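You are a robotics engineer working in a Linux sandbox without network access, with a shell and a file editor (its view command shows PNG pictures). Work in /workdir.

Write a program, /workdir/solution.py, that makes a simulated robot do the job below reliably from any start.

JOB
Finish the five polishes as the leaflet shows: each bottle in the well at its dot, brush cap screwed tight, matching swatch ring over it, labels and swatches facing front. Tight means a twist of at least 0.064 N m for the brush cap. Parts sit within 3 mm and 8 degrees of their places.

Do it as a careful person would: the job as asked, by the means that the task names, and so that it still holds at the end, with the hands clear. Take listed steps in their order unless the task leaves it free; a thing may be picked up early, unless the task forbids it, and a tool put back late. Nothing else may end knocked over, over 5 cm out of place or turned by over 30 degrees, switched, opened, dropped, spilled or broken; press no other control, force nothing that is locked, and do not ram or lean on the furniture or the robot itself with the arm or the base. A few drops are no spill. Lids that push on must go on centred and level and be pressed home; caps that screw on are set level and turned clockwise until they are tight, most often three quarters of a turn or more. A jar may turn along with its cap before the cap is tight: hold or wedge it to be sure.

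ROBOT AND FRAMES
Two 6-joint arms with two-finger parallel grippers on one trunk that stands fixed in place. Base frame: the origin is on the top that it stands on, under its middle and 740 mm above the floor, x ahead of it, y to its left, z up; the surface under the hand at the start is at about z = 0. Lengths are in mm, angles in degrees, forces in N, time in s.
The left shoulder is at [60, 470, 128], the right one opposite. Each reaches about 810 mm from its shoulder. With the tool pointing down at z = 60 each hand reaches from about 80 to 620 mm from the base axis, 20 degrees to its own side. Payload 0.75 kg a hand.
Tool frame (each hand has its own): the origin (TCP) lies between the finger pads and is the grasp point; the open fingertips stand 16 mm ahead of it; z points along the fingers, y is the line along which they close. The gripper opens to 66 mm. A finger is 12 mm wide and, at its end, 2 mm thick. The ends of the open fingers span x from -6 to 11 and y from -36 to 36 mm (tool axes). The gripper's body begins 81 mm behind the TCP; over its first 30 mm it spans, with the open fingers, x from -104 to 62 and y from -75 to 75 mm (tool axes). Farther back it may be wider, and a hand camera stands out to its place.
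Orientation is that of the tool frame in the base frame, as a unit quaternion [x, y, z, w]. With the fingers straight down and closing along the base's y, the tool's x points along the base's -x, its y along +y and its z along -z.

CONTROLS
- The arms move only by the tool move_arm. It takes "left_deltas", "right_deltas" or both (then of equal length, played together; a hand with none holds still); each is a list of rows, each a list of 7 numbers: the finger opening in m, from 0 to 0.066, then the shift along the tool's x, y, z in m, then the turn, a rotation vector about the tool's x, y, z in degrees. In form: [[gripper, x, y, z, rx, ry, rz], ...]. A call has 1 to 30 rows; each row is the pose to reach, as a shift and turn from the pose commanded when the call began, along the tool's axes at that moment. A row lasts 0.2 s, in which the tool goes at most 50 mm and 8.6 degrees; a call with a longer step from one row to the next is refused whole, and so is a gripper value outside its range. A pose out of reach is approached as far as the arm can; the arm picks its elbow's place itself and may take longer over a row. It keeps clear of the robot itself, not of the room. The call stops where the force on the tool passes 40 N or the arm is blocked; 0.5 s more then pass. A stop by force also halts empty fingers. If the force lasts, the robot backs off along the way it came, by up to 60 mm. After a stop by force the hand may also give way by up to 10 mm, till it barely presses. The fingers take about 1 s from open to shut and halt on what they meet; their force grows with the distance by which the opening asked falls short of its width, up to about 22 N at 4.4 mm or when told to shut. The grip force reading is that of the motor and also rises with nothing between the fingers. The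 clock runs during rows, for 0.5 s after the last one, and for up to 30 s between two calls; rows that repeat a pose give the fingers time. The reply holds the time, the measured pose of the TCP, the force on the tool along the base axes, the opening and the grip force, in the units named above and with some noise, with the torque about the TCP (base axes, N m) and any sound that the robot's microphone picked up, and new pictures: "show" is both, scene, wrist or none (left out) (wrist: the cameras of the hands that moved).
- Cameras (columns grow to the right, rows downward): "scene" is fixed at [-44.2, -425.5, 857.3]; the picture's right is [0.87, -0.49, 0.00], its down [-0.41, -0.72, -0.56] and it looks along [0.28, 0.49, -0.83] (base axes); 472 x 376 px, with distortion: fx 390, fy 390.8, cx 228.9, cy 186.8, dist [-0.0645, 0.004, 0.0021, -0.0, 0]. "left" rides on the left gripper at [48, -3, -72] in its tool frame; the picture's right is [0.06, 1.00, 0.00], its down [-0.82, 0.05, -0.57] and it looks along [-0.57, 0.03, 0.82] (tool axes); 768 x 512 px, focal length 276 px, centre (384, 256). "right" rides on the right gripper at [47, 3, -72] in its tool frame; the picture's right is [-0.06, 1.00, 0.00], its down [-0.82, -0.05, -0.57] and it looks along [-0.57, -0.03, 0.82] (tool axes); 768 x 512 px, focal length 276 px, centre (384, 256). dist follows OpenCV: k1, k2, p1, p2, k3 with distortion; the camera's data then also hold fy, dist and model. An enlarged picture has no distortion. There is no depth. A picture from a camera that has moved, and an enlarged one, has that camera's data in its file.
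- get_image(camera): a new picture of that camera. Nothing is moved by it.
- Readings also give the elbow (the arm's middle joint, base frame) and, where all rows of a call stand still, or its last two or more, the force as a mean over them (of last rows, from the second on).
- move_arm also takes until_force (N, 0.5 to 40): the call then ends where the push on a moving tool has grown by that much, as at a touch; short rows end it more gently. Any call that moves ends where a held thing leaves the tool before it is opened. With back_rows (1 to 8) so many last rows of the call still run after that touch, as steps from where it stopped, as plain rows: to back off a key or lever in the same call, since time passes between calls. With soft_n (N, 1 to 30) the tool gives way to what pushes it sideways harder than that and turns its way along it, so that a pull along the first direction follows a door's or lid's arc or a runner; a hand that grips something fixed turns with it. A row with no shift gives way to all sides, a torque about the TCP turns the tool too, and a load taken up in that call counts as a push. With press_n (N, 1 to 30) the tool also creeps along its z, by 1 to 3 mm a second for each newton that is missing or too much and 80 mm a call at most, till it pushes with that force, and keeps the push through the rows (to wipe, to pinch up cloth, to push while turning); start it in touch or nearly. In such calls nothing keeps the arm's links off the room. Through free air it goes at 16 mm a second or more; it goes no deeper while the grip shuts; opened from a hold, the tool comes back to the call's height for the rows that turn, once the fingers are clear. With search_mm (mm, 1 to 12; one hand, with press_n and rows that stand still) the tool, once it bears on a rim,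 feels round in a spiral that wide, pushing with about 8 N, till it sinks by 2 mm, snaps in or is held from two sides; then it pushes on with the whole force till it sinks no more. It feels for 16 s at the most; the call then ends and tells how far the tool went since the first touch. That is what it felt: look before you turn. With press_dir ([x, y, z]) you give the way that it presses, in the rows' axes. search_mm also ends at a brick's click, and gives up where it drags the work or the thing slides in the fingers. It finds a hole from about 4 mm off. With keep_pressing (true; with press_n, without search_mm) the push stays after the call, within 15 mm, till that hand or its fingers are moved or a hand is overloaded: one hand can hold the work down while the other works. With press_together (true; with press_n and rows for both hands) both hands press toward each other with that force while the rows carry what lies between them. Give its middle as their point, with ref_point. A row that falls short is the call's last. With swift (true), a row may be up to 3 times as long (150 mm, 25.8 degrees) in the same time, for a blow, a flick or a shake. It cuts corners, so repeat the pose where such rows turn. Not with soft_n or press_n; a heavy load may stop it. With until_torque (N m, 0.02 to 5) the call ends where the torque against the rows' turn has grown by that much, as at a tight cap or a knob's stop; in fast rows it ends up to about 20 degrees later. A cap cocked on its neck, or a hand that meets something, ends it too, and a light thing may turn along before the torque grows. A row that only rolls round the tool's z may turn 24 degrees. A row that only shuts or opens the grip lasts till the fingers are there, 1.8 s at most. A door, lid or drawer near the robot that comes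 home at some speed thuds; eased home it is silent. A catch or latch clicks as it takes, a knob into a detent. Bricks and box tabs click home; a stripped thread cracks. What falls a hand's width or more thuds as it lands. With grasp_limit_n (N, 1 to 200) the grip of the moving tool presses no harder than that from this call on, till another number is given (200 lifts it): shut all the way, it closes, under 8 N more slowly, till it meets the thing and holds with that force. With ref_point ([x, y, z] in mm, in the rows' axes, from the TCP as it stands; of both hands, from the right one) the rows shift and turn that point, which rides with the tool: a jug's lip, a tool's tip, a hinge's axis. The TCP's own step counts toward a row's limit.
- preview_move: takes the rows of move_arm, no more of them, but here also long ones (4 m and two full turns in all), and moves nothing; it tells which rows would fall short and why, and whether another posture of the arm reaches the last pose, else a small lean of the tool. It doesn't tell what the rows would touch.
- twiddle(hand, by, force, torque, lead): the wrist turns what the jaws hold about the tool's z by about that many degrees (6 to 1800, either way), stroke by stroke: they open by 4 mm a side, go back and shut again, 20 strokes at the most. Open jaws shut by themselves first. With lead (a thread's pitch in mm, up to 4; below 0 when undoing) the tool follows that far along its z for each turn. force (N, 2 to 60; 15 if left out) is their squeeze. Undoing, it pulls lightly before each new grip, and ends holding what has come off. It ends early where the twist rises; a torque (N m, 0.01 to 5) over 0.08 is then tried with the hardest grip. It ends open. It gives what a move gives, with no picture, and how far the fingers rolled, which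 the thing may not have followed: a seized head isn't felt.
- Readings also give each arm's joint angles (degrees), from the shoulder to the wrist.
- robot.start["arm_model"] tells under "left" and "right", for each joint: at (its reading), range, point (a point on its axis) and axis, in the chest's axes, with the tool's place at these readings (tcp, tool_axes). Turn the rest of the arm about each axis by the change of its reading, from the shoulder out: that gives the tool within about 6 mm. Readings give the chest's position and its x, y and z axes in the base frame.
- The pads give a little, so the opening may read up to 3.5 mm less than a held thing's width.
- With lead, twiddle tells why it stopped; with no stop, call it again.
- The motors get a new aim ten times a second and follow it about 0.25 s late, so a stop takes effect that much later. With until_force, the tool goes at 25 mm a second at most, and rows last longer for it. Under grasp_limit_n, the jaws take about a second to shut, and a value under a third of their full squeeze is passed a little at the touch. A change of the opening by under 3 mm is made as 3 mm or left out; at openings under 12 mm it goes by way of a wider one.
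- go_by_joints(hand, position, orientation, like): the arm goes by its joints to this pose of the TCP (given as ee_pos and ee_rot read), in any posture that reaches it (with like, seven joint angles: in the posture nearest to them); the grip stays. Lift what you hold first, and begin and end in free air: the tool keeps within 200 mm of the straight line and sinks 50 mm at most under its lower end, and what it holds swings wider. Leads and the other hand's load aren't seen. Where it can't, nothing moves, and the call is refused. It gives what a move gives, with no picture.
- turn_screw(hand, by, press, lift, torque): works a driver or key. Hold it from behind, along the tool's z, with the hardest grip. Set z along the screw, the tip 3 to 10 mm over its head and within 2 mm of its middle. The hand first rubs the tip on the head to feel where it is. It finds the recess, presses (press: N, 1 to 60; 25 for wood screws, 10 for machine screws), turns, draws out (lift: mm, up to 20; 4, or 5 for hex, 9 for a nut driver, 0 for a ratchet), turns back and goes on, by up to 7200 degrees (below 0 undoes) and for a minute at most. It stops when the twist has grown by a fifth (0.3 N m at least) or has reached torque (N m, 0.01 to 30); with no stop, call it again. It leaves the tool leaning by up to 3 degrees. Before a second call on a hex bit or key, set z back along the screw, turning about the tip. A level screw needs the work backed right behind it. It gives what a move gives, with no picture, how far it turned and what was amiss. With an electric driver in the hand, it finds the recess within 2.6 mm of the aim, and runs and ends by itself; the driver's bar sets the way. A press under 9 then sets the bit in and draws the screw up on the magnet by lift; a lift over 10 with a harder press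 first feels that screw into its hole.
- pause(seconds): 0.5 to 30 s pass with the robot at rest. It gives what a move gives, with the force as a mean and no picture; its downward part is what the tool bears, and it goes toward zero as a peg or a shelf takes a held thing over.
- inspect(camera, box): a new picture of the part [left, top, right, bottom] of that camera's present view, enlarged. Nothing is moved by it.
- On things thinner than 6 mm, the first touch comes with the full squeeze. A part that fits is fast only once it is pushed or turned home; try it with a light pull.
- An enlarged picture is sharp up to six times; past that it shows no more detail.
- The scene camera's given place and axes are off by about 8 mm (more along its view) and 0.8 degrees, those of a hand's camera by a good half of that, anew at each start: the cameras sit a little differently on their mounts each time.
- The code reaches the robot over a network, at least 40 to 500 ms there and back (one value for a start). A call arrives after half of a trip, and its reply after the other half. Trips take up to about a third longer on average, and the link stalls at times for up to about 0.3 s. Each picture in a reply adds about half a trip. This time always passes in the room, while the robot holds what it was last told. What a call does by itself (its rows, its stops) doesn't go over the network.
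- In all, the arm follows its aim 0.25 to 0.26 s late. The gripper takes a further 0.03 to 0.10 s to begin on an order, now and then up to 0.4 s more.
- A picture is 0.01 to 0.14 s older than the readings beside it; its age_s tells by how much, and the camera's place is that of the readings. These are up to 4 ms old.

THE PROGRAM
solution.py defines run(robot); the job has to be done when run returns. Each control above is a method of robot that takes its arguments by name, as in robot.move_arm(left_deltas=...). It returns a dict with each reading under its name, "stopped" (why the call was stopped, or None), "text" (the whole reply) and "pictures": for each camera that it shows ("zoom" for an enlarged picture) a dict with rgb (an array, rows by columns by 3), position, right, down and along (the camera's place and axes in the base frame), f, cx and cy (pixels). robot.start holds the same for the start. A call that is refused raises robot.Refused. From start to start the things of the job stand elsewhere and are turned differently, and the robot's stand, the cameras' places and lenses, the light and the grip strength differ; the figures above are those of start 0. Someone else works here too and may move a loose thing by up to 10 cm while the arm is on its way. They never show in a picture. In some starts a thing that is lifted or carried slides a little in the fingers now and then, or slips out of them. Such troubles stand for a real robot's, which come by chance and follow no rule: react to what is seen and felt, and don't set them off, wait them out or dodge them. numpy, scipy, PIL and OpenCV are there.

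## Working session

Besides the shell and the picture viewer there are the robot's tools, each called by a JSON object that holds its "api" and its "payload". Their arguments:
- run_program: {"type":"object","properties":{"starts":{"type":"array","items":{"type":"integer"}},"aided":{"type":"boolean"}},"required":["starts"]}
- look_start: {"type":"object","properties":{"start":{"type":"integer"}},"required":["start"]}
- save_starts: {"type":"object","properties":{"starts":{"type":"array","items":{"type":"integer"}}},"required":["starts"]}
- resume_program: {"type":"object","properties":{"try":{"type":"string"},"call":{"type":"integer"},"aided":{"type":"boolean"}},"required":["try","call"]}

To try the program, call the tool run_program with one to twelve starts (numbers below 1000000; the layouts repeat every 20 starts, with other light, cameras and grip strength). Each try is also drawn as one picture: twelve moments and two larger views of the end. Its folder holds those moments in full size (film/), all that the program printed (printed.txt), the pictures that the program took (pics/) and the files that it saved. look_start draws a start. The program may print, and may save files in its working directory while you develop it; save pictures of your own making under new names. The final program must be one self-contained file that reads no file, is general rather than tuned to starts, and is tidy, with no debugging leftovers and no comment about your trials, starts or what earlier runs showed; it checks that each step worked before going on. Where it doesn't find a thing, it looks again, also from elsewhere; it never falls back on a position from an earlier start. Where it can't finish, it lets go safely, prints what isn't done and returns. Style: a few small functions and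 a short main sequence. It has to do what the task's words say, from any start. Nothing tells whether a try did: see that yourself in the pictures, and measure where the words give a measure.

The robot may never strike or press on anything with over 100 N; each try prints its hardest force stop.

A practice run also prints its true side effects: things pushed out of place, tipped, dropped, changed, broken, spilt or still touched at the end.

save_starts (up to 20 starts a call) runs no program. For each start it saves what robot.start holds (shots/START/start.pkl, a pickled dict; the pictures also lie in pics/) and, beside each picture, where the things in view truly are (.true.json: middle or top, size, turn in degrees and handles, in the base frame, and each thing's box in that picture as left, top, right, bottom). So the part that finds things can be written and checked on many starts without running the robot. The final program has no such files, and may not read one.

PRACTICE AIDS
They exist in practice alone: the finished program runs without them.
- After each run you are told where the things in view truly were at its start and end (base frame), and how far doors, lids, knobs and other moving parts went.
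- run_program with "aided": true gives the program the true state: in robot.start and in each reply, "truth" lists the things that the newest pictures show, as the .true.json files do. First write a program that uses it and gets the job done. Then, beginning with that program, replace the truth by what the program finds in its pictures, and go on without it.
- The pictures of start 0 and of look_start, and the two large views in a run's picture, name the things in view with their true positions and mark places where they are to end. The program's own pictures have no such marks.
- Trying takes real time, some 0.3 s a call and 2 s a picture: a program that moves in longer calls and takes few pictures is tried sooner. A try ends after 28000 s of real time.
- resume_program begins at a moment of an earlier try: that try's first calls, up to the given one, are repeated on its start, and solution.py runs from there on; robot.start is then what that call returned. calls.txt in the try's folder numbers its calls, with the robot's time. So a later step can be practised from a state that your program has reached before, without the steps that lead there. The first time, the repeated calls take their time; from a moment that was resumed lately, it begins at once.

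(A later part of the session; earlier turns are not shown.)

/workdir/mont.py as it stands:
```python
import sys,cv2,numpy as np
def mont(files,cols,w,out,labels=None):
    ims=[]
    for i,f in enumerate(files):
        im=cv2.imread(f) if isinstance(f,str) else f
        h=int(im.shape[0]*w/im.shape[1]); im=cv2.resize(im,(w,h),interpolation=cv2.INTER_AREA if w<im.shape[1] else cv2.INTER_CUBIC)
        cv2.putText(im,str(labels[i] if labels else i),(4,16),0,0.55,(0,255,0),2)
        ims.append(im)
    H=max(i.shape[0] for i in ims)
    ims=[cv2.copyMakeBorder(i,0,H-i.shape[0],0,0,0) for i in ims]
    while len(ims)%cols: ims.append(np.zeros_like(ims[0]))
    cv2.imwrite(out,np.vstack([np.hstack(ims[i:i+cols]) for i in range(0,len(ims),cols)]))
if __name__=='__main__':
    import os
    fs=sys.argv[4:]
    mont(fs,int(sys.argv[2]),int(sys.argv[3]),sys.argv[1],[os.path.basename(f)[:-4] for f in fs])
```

View /workdir/m.jpg

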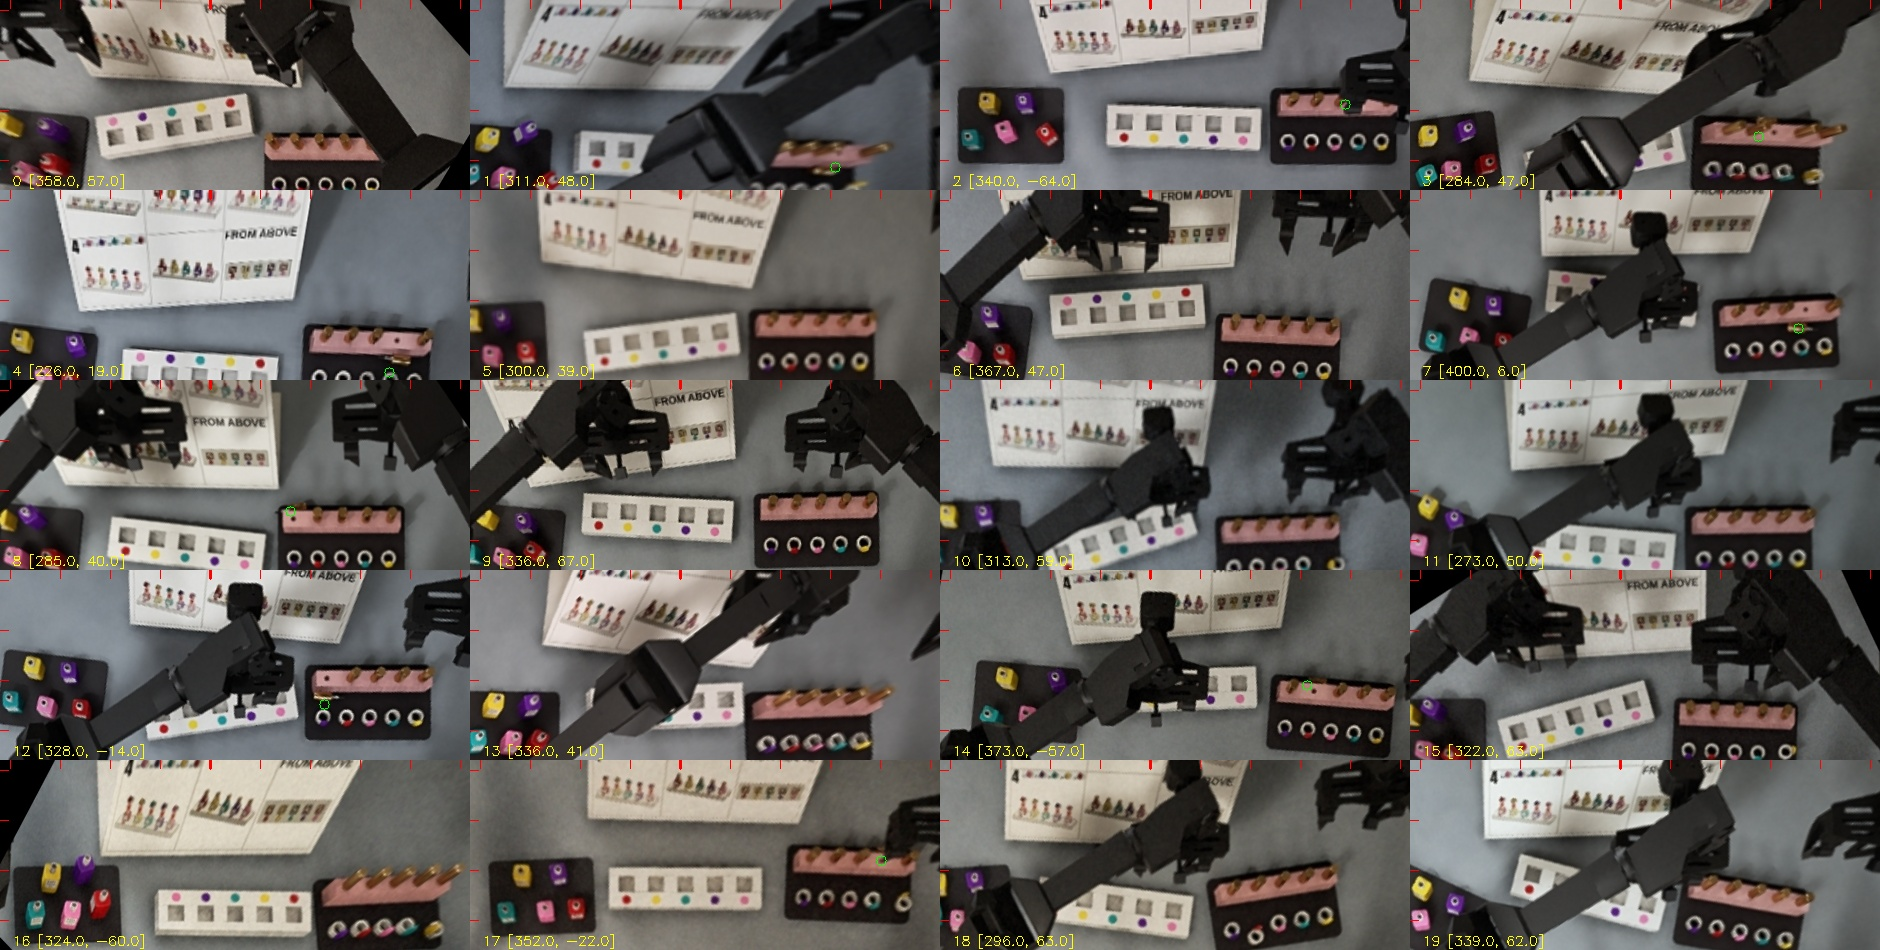

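```bash
cd /workdir && awk '$3>="v121" && $3<="v150" && length($3)==4' runs/025_start317/log.txt | grep -vE "settle|lined|hovering" | cut -c1-170 | head -70; python3 mont.py m.jpg 3 600 runs/025_start317/v121.jpg runs/025_start321/v075.jpg runs/025_start312/v087.jpg
```

```text
 761 c548 v121 in hand gold cap 0.34 0.70 [-0.3  -1.39 -1.63 -2.03  0.4  -0.01]
 761 c548 v121 see pink bottle 0.00 [-2.37  4.5   0.42 -1.02  0.17 -0.58]
 766 c550 v122 TROUBLE the rack is not as it was
 769 c552 v122 ===== seat_cap pink
 769 c552 v122 END 18.45 [ 362.41 -142.53   56.3 ] 0.00 [ 74.3   55.14  82.47 -75.68  99.75 137.4 ]
 773 c554 v123 in hand gold cap 0.65 0.76 [ 0.03  1.31 -1.16  0.04  0.03 -0.02]
 773 c554 v123 see pink bottle 0.00 [-0.25  2.85  0.45 -2.2   1.01 -0.96]
 778 c556 v124 TROUBLE the rack is not as it was
 780 c558 v124 ===== seat_cap pink
 780 c558 v124 END 18.56 [ 362.38 -142.42   56.3 ] 0.00 [ 74.16  54.92  82.67 -75.88  99.64 137.38]
 784 c560 v125 in hand gold cap 0.74 0.74 [-0.02 -0.09  0.   -0.07 -0.02  0.02]
 784 c560 v125 see pink bottle 0.00 [-1.47  1.97  0.57 -0.46  0.64  1.31]
 789 c562 v126 TROUBLE the rack is not as it was
 792 c564 v126 ===== seat_cap pink
 792 c564 v126 END 23.66 [ 362.58 -142.19   56.3 ] 0.00 [  74.3    43.26  110.01 -100.62   82.5   152.26]
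 796 c566 v127 in hand gold cap 0.73 0.71 [ 0.03 -0.14 -0.03 -0.49 -0.03  0.03]
 796 c566 v127 see pink bottle 0.00 [-4.08  5.55 -0.14 -2.85  0.76 -0.  ]
 801 c568 v128 TROUBLE the rack is not as it was
 803 c570 v128 ===== seat_cap pink
 803 c570 v128 END 25.89 [ 362.55 -142.11   56.3 ] 0.00 [  21.7    40.46  115.76  111.82   78.91 -159.38]
 810 c573 v129 in hand gold cap 0.73 0.75 [-0.01 -0.02  0.02  0.25 -0.01 -0.01]
 810 c573 v129 see pink bottle 0.00 [-2.64 -2.19  0.08  0.18 -0.59  0.  ]
 817 c575 v130 TROUBLE the rack is not as it was
 821 c579 v130 END 1.04 [110.89  70.     9.  ] 90.00 [81.68 56.96 48.19  3.51 75.91 79.81]
 825 c581 v131 in hand gold cap 0.62 0.59 [ 0.    0.37 -0.14  0.29 -0.33  0.01]
 829 c584 v131 lowered -4 [-0.66 -0.06  4.28] [0.7, 2.5, 12.4]
 835 c588 v132 see gold cap 0.84 [-0.04 -2.4   2.04 -0.36 -0.66 -0.17]
 841 c591 v132 ===== seat_cap pink
 841 c591 v132 PLAN gold cap 24 18.26 left lean 55.00 [-65.6   41.26  86.21 -31.62  71.64 -51.09]
 845 c593 v133 see gold cap 0.92 [-0.15  0.99 -2.15  0.81  0.02 -0.  ]
 852 c597 v133 scoop -0.00 [ 0.63 -0.88 -1.31  0.12  0.06  0.28] [2.8, 0.6, 8.5]
 853 c599 v134 gap 16.80 [ 0.27  0.6  -1.33  0.09  0.32  0.03]
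 855 c600 v134 END 11.28 [ 362.56 -142.45   56.3 ] 0.00 [-74.24  57.97  50.44  58.29  40.94 -78.86]
 860 c602 v135 in hand gold cap 0.41 0.89 [ 0.11 -0.58 -1.49 -1.44 -0.03  0.06]
 860 c602 v135 see pink bottle 0.88 [-0.16 -1.28  0.89  0.93 -0.48 -0.58]
 864 c605 v135 lowered 19 [ 0.28  0.34 -1.63] [0.3, -0.7, 3.5]
 866 c606 v135 lowered 10 [ 0.46 -0.08 -1.17] [0.5, -2.4, 3.2]
 866 c607 v136 in hand gold cap 0.96 1.00 [ 0.04 -0.02 -0.09  0.74  0.05  0.05]
 866 c607 v136 see pink bottle 0.86 [ 0.13 -0.7   1.09  0.84 -0.74  0.96]
 872 c612 v136 PECK 1 [-0.46 -1.32 -0.34] aim [0. 0. 0.]
 873 c614 v137 in hand gold cap 1.00 1.00 [ 0.01  0.   -0.01  0.17 -0.03  0.01]
 873 c614 v137 see pink bottle 0.92 [ 0.16 -0.88  1.16  0.78 -0.71 -0.45]
 877 c617 v137 PECK 2 [ 0.34 -0.6  -4.84] aim [ 0.49 -0.27 -0.26]
 877 c618 v138 in hand gold cap 0.74 0.73 [-0.01 -0.1  -0.   -0.07  0.1   0.05]
 884 c623 v139 see rack 0.12 [ 0.87 -3.22  0.27  0.02  0.07  1.19]
 884 c623 v139 see gold cap 0.92 [ 0.21 -1.52  1.82  0.01 -0.07 -1.31]
 884 c623 v139 RIM [ 0.21 -1.52  6.82  0.01 -0.07 -1.31] 0.07
 884 c623 v139 ===== screw_cap pink
 896 c627 v140 see gold cap 0.82 [-0.92  0.9  -1.37  0.13 -0.48 -0.33]
 910 c632 v140 stroke None 0.05 129.52 17.20 [ 0.94 -0.49  0.34]
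 910 c632 v140   then False 0.05 129.52 17.20 [ 0.94 -0.49  0.34]
 929 c637 v140 stroke None 0.06 129.36 17.20 [-2.16 -0.64  2.67]
 929 c637 v140   then False 0.06 129.36 17.20 [-2.16 -0.64  2.67]
 945 c642 v140 stroke stopped in row 20 (right hand): the torque grew by the amount asked; the commanded pose is now the measured one -0.10 25.36 16.80 [ 1.55 -0.49 -0.43
 946 c643 v140   then True 0.17 32.41 16.80 [ 1.59 -0.27 -0.43]
 951 c647 v141 see rack 0.94 [-0.81 -1.57  0.3  -0.02 -0.03  0.2 ]
 951 c647 v141 see gold cap 0.85 [-0.    0.1  -5.24 -0.23 -0.25  1.79]
 951 c647 v141 RIM [-0.    0.11 -0.24 -0.21 -0.23  1.79] 0.34
 951 c647 v141 ===== screw_cap purple
 959 c650 v142 see gold cap 0.91 [ 0.08  0.21 -0.17  0.31 -0.71 -0.05]
 975 c658 v142 stroke None 0.00 129.53 17.20 [-0.57 -0.69  1.14]
 975 c658 v142   then False 0.00 129.53 17.20 [-0.57 -0.69  1.14]
 990 c663 v142 stroke None 0.02 129.29 17.20 [ 1.09 -0.82 -0.88]
 990 c663 v142   then False 0.02 129.29 17.20 [ 1.09 -0.82 -0.88]
1003 c668 v142 stroke stopped in row 19 (right hand): the torque grew by the amount asked; the commanded pose is now the measured one 0.01 24.89 16.80 [-1.42 -0.69  1.43]
1004 c669 v142   then True 0.16 32.83 16.80 [-1.83 -0.73  1.44]
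1010 c673 v143 see rack 0.93 [-0.02  0.2  -0.24 -0.02  0.2   0.1 ]
1010 c673 v143 see gold cap 0.93 [ 0.    0.11 -5.   -0.25  0.02  0.47]
1010 c673 v143 RIM [ 0.02  0.12 -0.   -0.21 -0.15  0.47] 0.25
1010 c673 v143 ===== screw_cap teal
```

View /workdir/m.jpg

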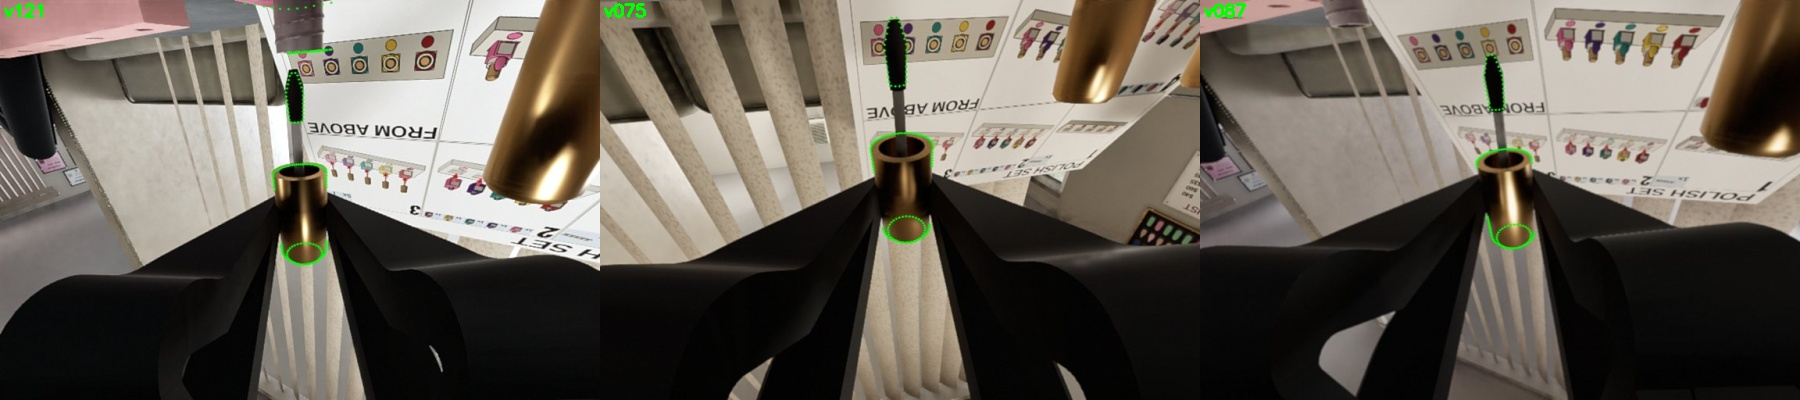

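```bash
cd /workdir && awk '$1>=1010 && $1<=1335' runs/025_start317/log.txt | grep -vE "settle|lined|hovering|  then False" | cut -c1-190 | sed 's/stopped in row//; s/the torque grew by the amount asked; the commanded pose is now the measured one/TORQUE/' | head -100
```

```text
1010 c673 v143 see rack 0.93 [-0.02  0.2  -0.24 -0.02  0.2   0.1 ]
1010 c673 v143 see gold cap 0.93 [ 0.    0.11 -5.   -0.25  0.02  0.47]
1010 c673 v143 RIM [ 0.02  0.12 -0.   -0.21 -0.15  0.47] 0.25
1010 c673 v143 ===== screw_cap teal
1017 c676 v144 see gold cap 0.90 [ 0.13  0.38 -0.1   0.2  -0.92  0.55]
1030 c680 v144 stroke None 0.00 129.72 17.20 [-1.38  0.02  3.22]
1044 c685 v144 stroke None 0.04 129.67 17.20 [-0.67 -0.3  -1.88]
1056 c689 v144 stroke  19 (right hand): TORQUE 0.02 18.81 16.80 [ 0.09 -0.27 -3.88]
1058 c690 v144   then True 0.16 26.62 16.80 [-0.07 -0.13 -3.89]
1063 c694 v145 see rack 0.99 [ 0.14  0.38 -0.12 -0.07  0.09  0.02]
1063 c694 v145 see gold cap 0.95 [ 0.05 -0.37 -5.   -0.23 -0.09 -0.19]
1063 c694 v145 RIM [ 0.07 -0.36 -0.   -0.13 -0.35 -0.19] 0.25
1063 c694 v145 ===== screw_cap yellow
1071 c697 v146 see gold cap 0.93 [-0.01  0.46 -0.46  0.07  0.07 -0.67]
1086 c702 v146 stroke None 0.02 129.91 17.20 [-0.79  0.64  0.52]
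1101 c709 v146 stroke None 0.00 129.59 17.20 [-2.16  0.08 -0.17]
1118 c717 v146 stroke  17 (left hand): TORQUE -0.02 8.02 16.80 [ 0.69  0.7  -1.38]
1120 c718 v146   then True 0.13 16.13 16.80 [ 0.7   0.6  -1.38]
1125 c722 v147 see rack 1.00 [-0.14  0.06  0.54 -0.15 -0.26 -0.27]
1125 c722 v147 see gold cap 0.92 [ 0.12 -0.08 -5.64  0.21  0.46 -0.43]
1125 c722 v147 RIM [ 0.12 -0.06 -0.64  0.47  0.47 -0.43] 0.51
1125 c722 v147 ===== screw_cap red
1132 c725 v148 see gold cap 0.98 [ 0.66 -0.4  -0.36  0.85  0.23  0.95]
1151 c733 v148 stroke None 0.04 129.27 17.20 [ 1.32  0.35 -0.57]
1166 c739 v148 stroke None 0.04 129.57 17.20 [ 2.28  0.66 -0.77]
1179 c744 v148 stroke  18 (left hand): TORQUE 0.00 14.58 16.40 [-1.61  0.72  1.02]
1180 c745 v148   then True 0.24 22.16 16.40 [-1.58  0.42  1.03]
1185 c749 v149 see rack 1.00 [-0.1   0.05 -0.41  0.1  -0.02 -0.07]
1185 c749 v149 see gold cap 0.94 [ 0.72 -0.05 -5.63  0.36  0.21 -0.08]
1185 c749 v149 RIM [ 0.71 -0.03 -0.63  0.51  0.23 -0.08] 0.41
1185 c749 v149 ===== hang_ring red
1185 c749 v149 PLAN red ring 40 18.53 right lean 0.00 [ 30.25  17.62 112.56   1.41  50.41  31.78]
1197 c752 v150 see red ring 0.68 [-3.05 -4.12 -2.24 -0.84 -0.02 -3.51]
1204 c756 v150 gap 25.70 [-0.56 -0.67  1.06  0.15  0.13  0.36]
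1205 c757 v150 END 15.32 [194.2  -0.    0. ] 0.00 [73.61 45.52 69.65  1.12 65.48 72.04]
1215 c759 v151 in hand red ring 0.70 0.72 [ 0.17 -0.26 -0.18 -0.47 -0.    1.5 ]
1219 c762 v151 lowered -4 [0.54 1.41 4.69] [2.3, 6.6, 14.4]
1225 c766 v152 see red ring 0.76 [ 0.04  1.24  0.65 -0.98 -0.21 -0.97]
1225 c766 v152 PLAN red ring 1 15.05 left lean 0.00 [-74.17  44.89  70.21   0.46  65.11 -74.42]
1234 c769 v153 see red ring 0.82 [ 0.77 -1.11 -0.97 -0.65 -0.13  0.4 ]
1240 c773 v153 gap 25.70 [-0.04  0.29 -0.4   0.43  0.03 -0.11]
1242 c774 v153 END 14.87 [367.19  90.45  45.3 ] 0.00 [-51.52  40.98  67.8    1.23  70.91 -50.37]
1245 c776 v154 in hand red ring 0.69 0.68 [-0.13 -0.43  0.1   0.35  0.12  0.18]
1245 c776 v154 see gold cap 0.93 [-0.1  -0.21 -0.5  -0.14 -0.05 -1.37]
1249 c778 v154 lowered 26 [-0.38 -0.11 -0.33] [1.0, -0.9, 4.2]
1251 c779 v154 lowered -1 [ 0.27 -0.69  3.05] [3.7, -3.3, 11.1]
1256 c783 v155 see rack 0.92 [ 0.41 -0.33 -0.36  0.26  0.16 -0.06]
1256 c783 v155 see gold cap 0.76 [-0.09  1.6   0.13  0.95 -0.4   0.18]
1256 c783 v155 see red ring 0.56 [ 0.19 -4.24  5.69 -4.34  0.53  1.21]
1256 c783 v155 RING 24.46 [ 0.59 -2.65  3.33 -4.34  0.52  1.21] [ 0.94 -0.22 -2.37]
1256 c783 v155 ===== hang_ring yellow
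1256 c783 v155 PLAN yellow ring 1 29.88 right lean 10.00 [  4.9   13.02 119.48  -3.16  57.22 158.22]
1266 c786 v156 see yellow ring 0.68 [ 5.41  8.46 -0.68 -0.37  0.17  0.82]
1268 c788 v157 see yellow ring 0.77 [-0.01 -0.31  0.28 -0.51  0.23  0.95]
1275 c792 v157 gap 25.40 [-0.41  0.52 -0.08 -0.02 -0.09  0.32]
1277 c793 v157 END 24.18 [365.35  31.93  45.16] 0.00 [61.13 60.39 33.28 -6.49 80.41 48.23]
1284 c796 v158 in hand yellow ring 0.61 0.64 [ 0.27 -0.87 -0.24  0.    0.11 -1.4 ]
1284 c796 v158 see gold cap 0.91 [-0.1  -0.13  0.47 -0.37 -0.52  0.42]
1288 c798 v158 lowered 26 [ 0.04 -0.18  2.67] [-4.5, -7.7, -5.7]
1290 c799 v158 lowered -1 [-0.19  1.3   2.97] [6.5, 11.9, 11.7]
1296 c803 v159 see rack 0.86 [-0.14 -0.03  0.49 -0.22 -0.21  0.13]
1296 c803 v159 see gold cap 0.75 [-0.95  1.55 -0.77  0.44  0.57  1.75]
1296 c803 v159 see yellow ring 0.67 [ 0.1  -1.85  2.62 -2.51 -1.74  0.56]
1296 c803 v159 RING 24.66 [-0.81 -0.4   0.73 -2.5  -1.75  0.96] [ 1.25  0.51 -1.89]
1296 c803 v159 ===== hang_ring teal
1296 c803 v159 PLAN teal ring 1 20.04 right lean 10.00 [ 15.27   5.59 128.41   0.3   36.66   3.09]
1300 c805 v160 see teal ring 0.64 [-2.3  -7.88 -1.82 -0.5  -0.21 -3.1 ]
1308 c810 v160 gap 25.40 [ 0.76  0.1   0.15  0.19  0.03 -0.14]
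1310 c811 v160 END 18.83 [364.09 -25.74  45.49] 0.00 [58.25 47.04 57.73 -6.57 69.01 46.78]
1313 c813 v161 in hand teal ring 0.63 0.64 [ 0.08  0.14 -0.43  0.27 -0.03  2.53]
1313 c813 v161 see gold cap 0.96 [-0.09  0.07 -0.43  0.06  0.05  0.17]
1322 c820 v161 lowered 26 [-0.17  0.85 -1.66] [2.0, 3.3, 4.7]
1324 c821 v161 lowered -1 [0.78 1.18 2.4 ] [0.8, 2.3, 8.7]
1329 c825 v162 see rack 0.85 [-0.28  0.01 -0.02 -0.03  0.21  0.21]
1329 c825 v162 see gold cap 0.75 [-0.6   0.79 -0.06  0.21 -0.07 -0.39]
1329 c825 v162 see teal ring 0.50 [ 2.1  -1.67  0.84  0.34 -1.96 -8.42]
1329 c825 v162 RING 27.45 [ 1.57 -1.21 -0.65  0.34 -1.96 -8.32] [ 0.37  0.67 -1.5 ]
1331 c828 v164 see rack 0.92 [ 0.31  0.17  0.22 -0.01 -0.1  -0.11]
1331 c828 v164 see gold cap 0.78 [-0.06 -0.89  0.32 -0.82  0.08 -0.22]
1331 c828 v164 see teal ring 0.57 [-0.35  0.75 -1.    9.77  0.69  5.95]
1331 c828 v164 RING 29.06 [-0.74  0.34 -2.18  9.79 -0.02 -2.35] [-0.04  0.55 -1.18]
1331 c828 v164 see teal ring 0.81 [-0.2   0.73  2.12 -6.32  1.08  1.06]
1331 c828 v164 TROUBLE the ring does not sit right
1334 c830 v164 ===== hang_ring teal
1334 c830 v164 PLAN teal ring 1 26.21 right lean 0.00 [56.25 50.67 50.8  -1.36 76.38 59.  ]
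```

```bash
cd /workdir && awk '$1>=1334' runs/025_start317/log.txt | grep -vE "lined|hovering|  then False" | cut -c1-170 | head -24;  python3 mont.py m.jpg 3 620 runs/025_start317/v161.jpg runs/025_start317/v162.jpg runs/025_start317/v164.jpg runs/025_start317/v165.jpg runs/025_start317/v166.jpg runs/025_start317/v167.jpg
```

```text
1334 c830 v164 ===== hang_ring teal
1334 c830 v164 PLAN teal ring 1 26.21 right lean 0.00 [56.25 50.67 50.8  -1.36 76.38 59.  ]
1336 c832 v165 see teal ring 0.79 [ 0.65 -0.94 -0.16 -6.14 -5.51  0.62]
1339 c834 v165 settle 1 [ 0.05 -1.06 -0.22]
1340 c835 v165 settle 0 [-0.04 -0.97  0.79]
1342 c836 v165 gap 26.50 [ 0.38  0.62  2.28 -0.02  0.19 -0.2 ]
1344 c837 v165 END 17.13 [364.29 -25.85  45.68] 0.00 [55.32 52.99 46.99  1.19 80.56 56.3 ]
1345 c839 v166 in hand teal ring 0.38 0.45 [-0.39 -0.16 -7.37 19.88 -0.12 -2.08]
1345 c839 v166 see gold cap 0.00 [ 2.49 -5.29 -1.75 -2.04 -0.22 -0.47]
1350 c842 v167 TEXT heard: thud
1350 c843 v168 TROUBLE the rack is not as it was
1353 c845 v168 ===== hang_ring teal
1353 c845 v168 END 20.72 [364.92 -26.55  45.3 ] 0.00 [55.22 52.95 47.14  1.19 80.46 56.36]
1355 c847 v169 in hand teal ring 0.22 0.61 [ 0.2  -3.41 -2.13  4.67 -0.88 16.89]
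1355 c847 v169 see gold cap 0.00 [ 1.12 -5.16  1.25 -1.48 -0.02  0.53]
1358 c849 v170 TROUBLE the rack is not as it was
1360 c851 v170 ===== hang_ring teal
1360 c851 v170 END 22.44 [364.98 -26.23  45.3 ] 0.00 [53.01 54.13 44.79  5.81 82.85 70.37]
1362 c853 v171 in hand teal ring 0.69 0.73 [-0.07 -0.25  0.3  -0.13  0.15  0.03]
1362 c853 v171 see gold cap 0.00 [ 0.05 -3.46 -2.01  1.32  1.42  1.89]
1365 c855 v172 TROUBLE the rack is not as it was
1368 c857 v172 Traceback (most recent call last):
  File "solution.py", line 1654, in run
    try: _run(Counted(robot))
```

View /workdir/m.jpg

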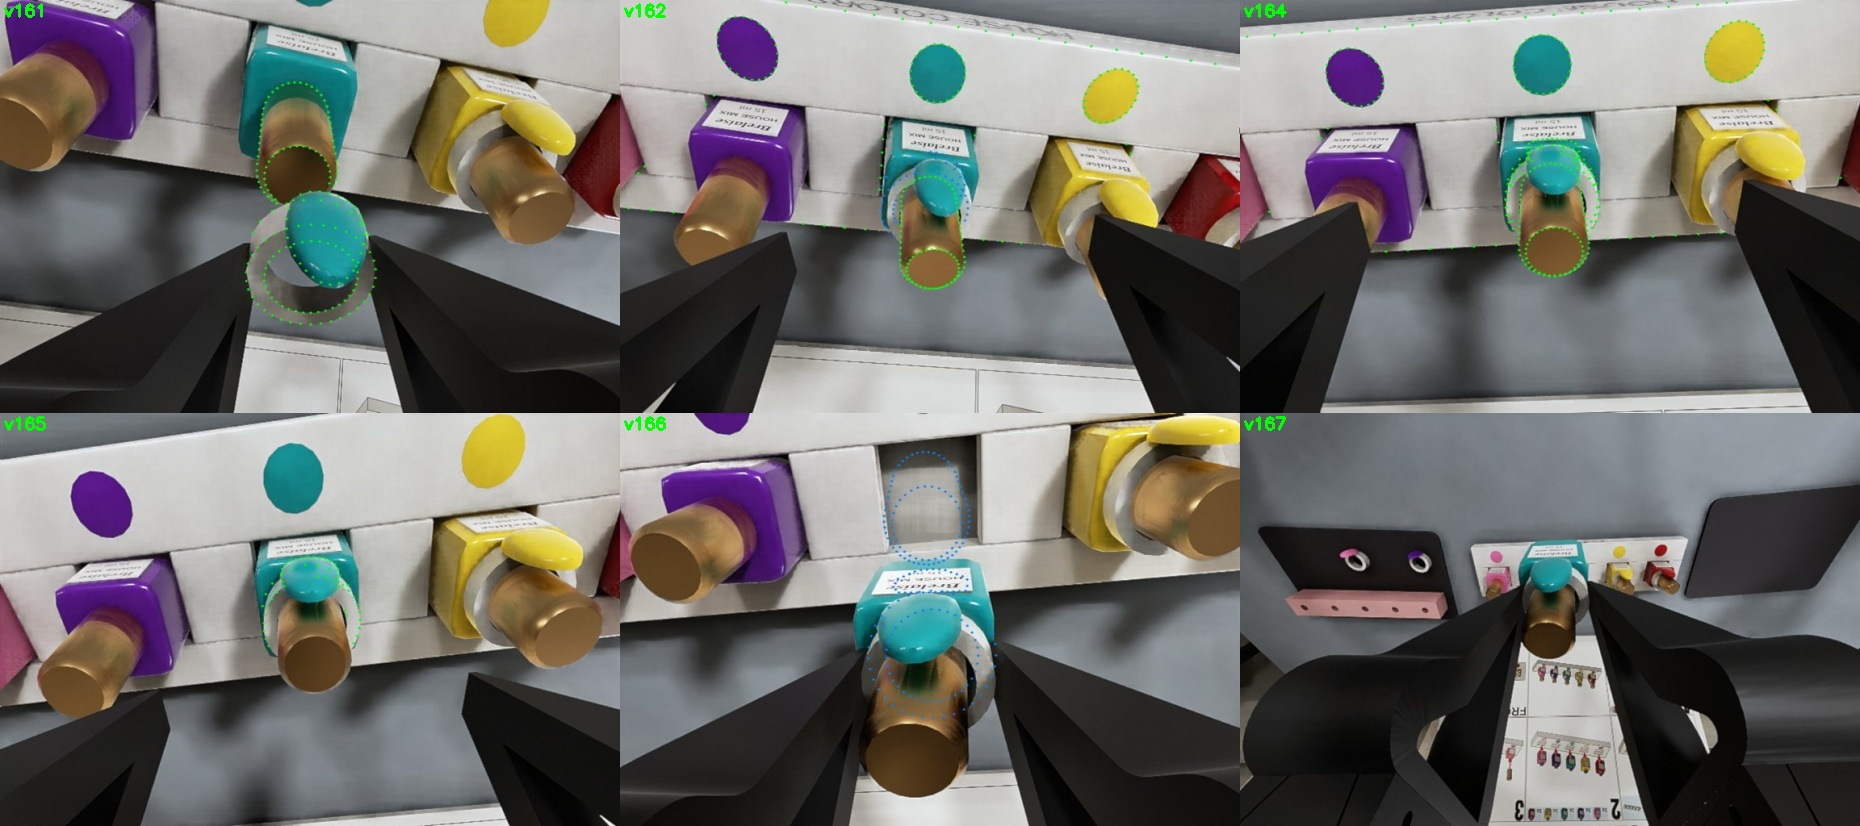

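```bash
cd /workdir && ls runs/025_start326 | grep -v '^v[0-9]' | tr '\n' ' '; echo; grep -hE "RING|hang_ring|TROUBLE the ring" runs/025_start{312,320,321,326}/log.txt | cut -c1-120 | head -64; grep -B12 -A8 "1421 .*TROUBLE" runs/025_start326/log.txt | cut -c1-140
```

```text
calls.txt film film.png log.pkl log.txt pics printed.txt solution.py 
1096 c636 v132 ===== hang_ring red
1190 c684 v140 RING 25.79 [-0.88 -1.13  0.35 -0.51  0.67 -1.2 ] [-0.52 -0.14 -0.87]
1190 c684 v140 ===== hang_ring yellow
1220 c704 v143 RING 25.26 [-0.35  0.54  0.    0.91  1.26 33.95] [ 0.91 -0.26 -1.34]
1228 c708 v145 RING 25.51 [-0.28  0.5   0.54  3.73  1.16 -0.65] [ 1.12 -0.41 -2.26]
1228 c708 v145 ===== hang_ring teal
1252 c724 v148 ===== hang_ring teal
1266 c735 v150 RING 25.28 [-0.35 -1.22  0.54 -0.84  3.04  4.46] [-0.3   0.18 -1.38]
1266 c735 v150 ===== hang_ring purple
1292 c753 v153 RING 24.93 [-0.75 -0.9   2.04  0.05  2.29  1.13] [ 1.07  0.59 -2.1 ]
1292 c753 v153 ===== hang_ring pink
1334 c777 v158 RING 25.30 [-1.23  0.28  1.44  1.73  1.44  1.53] [ 1.25  1.23 -1.87]
 751 c450 v85 ===== hang_ring pink
 846 c496 v93 RING 25.72 [ 0.35 -2.4   2.04 -0.83 -2.81  0.53] [-0.48 -0.42 -2.32]
 846 c496 v93 ===== hang_ring purple
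 947 c544 v101 RING 25.46 [ 0.36 -2.26  1.84  0.72 -2.79  1.12] [-0.11  0.01 -2.18]
 947 c544 v101 ===== hang_ring teal
1002 c574 v106 RING 25.46 [ 1.25 -1.91  1.64  1.95 -2.99  1.28] [-0.64  0.36 -3.1 ]
1002 c574 v106 ===== hang_ring yellow
1042 c598 v109 RING 25.60 [ 1.11 -1.04  0.24 -1.06  0.59  0.71] [-0.59  0.38 -1.64]
1042 c598 v109 ===== hang_ring red
1081 c622 v114 RING 25.50 [-0.91 -1.39  0.89 -0.19  0.35  0.15] [-0.22  0.03 -1.91]
 867 c558 v104 ===== hang_ring red
 944 c598 v110 RING 25.63 [ 0.02 -0.89  0.72  1.14  2.04  0.32] [ 0.04 -0.   -1.17]
 944 c598 v110 ===== hang_ring yellow
1028 c640 v118 RING 26.71 [ 1.99 -1.55  1.63  1.76 -4.55 -2.05] [ 0.5  -0.32 -1.59]
1028 c640 v118 ===== hang_ring teal
1058 c661 v121 RING 23.85 [-0.92  0.61  0.85 -1.09 -1.01 -1.74] [ 1.29  0.78 -1.89]
1058 c661 v121 ===== hang_ring purple
1081 c678 v124 RING 24.92 [-0.56 -0.51  0.39 -1.79 -0.31 -1.19] [ 0.23  0.45 -1.15]
1081 c678 v124 ===== hang_ring pink
1111 c702 v127 RING 25.24 [-0.23 -0.73  0.2   0.4  -0.16  0.13] [-0.1   0.79 -1.32]
1007 c540 v95 ===== hang_ring pink
1105 c584 v103 RING 23.51 [-0.1  -0.31  1.01 -0.46 -0.29  0.67] [ 0.06  0.44 -1.55]
1105 c584 v103 ===== hang_ring purple
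1216 c630 v111 RING 24.97 [-0.41 -1.86  1.25 -2.49  0.4  -0.11] [ 0.07 -0.43 -2.06]
1216 c630 v111 ===== hang_ring teal
1282 c661 v116 RING 25.91 [ 0.2  -1.87  1.87  2.58 -1.04  5.53] [ 0.27  0.19 -1.68]
1282 c661 v116 TROUBLE the ring does not sit right
1286 c663 v116 ===== hang_ring teal
1328 c686 v121 RING 25.41 [ 0.65 -2.27  1.26 -0.43 -3.45 -1.5 ] [ 0.37  0.11 -2.44]
1328 c686 v121 ===== hang_ring yellow
1375 c711 v124 RING 26.05 [-1.24 -1.8   0.6  -1.74  1.08  1.18] [ 0.25 -0.13 -1.46]
1375 c711 v124 ===== hang_ring red
1421 c736 v129 RING 25.77 [ 0.21 -1.75  1.66  0.77  1.89  5.29] [1.49 0.27 0.39]
1421 c736 v129 TROUBLE the ring does not sit right
1424 c738 v129 ===== hang_ring red
1460 c761 v136 ===== hang_ring red
1482 c771 v139 ===== hang_ring red
1505 c781 v142 ===== hang_ring red
1561 c810 v148 ===== hang_ring red
1614 c841 v159 ===== hang_ring red
1645 c863 v169 ===== hang_ring red
1664 c877 v175 ===== hang_ring red
1695 c899 v185 ===== hang_ring red
1747 c931 v193 ===== hang_ring red
1780 c947 v197 ===== hang_ring red
    work_through(bench, hang_ring, from_left)
1387 c718 v125 gap 25.70 [-0.28 -0.3   0.4   0.09 -0.04  0.06]
1389 c719 v125 END 15.82 [367.42 -69.17  44.67] 0.00 [52.42 45.58 60.44 -0.58 73.07 47.58]
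1397 c722 v126 in hand red ring 0.75 0.76 [ 0.17 -0.27 -0.18  0.45  0.06 -0.21]
1397 c722 v126 see gold cap 0.91 [ 1.18 -1.61 -2.33 -1.68 -0.35  0.17]
1403 c726 v126 settle 3 [-0.12 -0.08 -1.67]
1405 c727 v126 lowered 26 [-0.34 -0.46 -0.09] [1.1, 1.0, 4.5]
1408 c728 v126 lowered -1 [ 1.46 -1.    1.84] [5.2, 6.4, 12.3]
1421 c736 v129 see rack 0.91 [ 0.34 -0.25  0.51 -0.04 -0.13  0.01]
1421 c736 v129 see gold cap 0.70 [-1.69 -1.9   0.78 -1.89  0.27  0.04]
1421 c736 v129 see red ring 0.80 [0.4  0.3  1.26 0.78 1.89 5.12]
1421 c736 v129 RING 25.77 [ 0.21 -1.75  1.66  0.77  1.89  5.29] [1.49 0.27 0.39]
1421 c736 v129 see red ring 0.66 [-0.61 -1.47  2.44 -3.06  0.34  1.05]
1421 c736 v129 TROUBLE the ring does not sit right
1424 c738 v129 ===== hang_ring red
1424 c738 v129 PLAN red ring 1 22.36 right lean 0.00 [  54.14   44.64   61.26   -3.8    73.27 -136.23]
1426 c740 v130 see red ring 0.67 [ 0.79  1.8  -2.81  2.79 -1.94 -0.09]
1430 c742 v130 settle 1 [-0.52  0.01  0.15]
1433 c744 v130 settle 1 [-0.71  0.65 -0.26]
1434 c745 v130 gap 25.70 [ 0.47  0.93  0.14 -0.11  0.04  0.16]
1436 c746 v130 END 13.66 [367.63 -68.91  44.92] 0.00 [  53.1    44.59   62.09   -0.58   72.42 -131.74]
1438 c748 v131 in hand red ring 0.44 0.44 [-0.06  0.93 -0.79  2.03 -0.07  0.72]
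```

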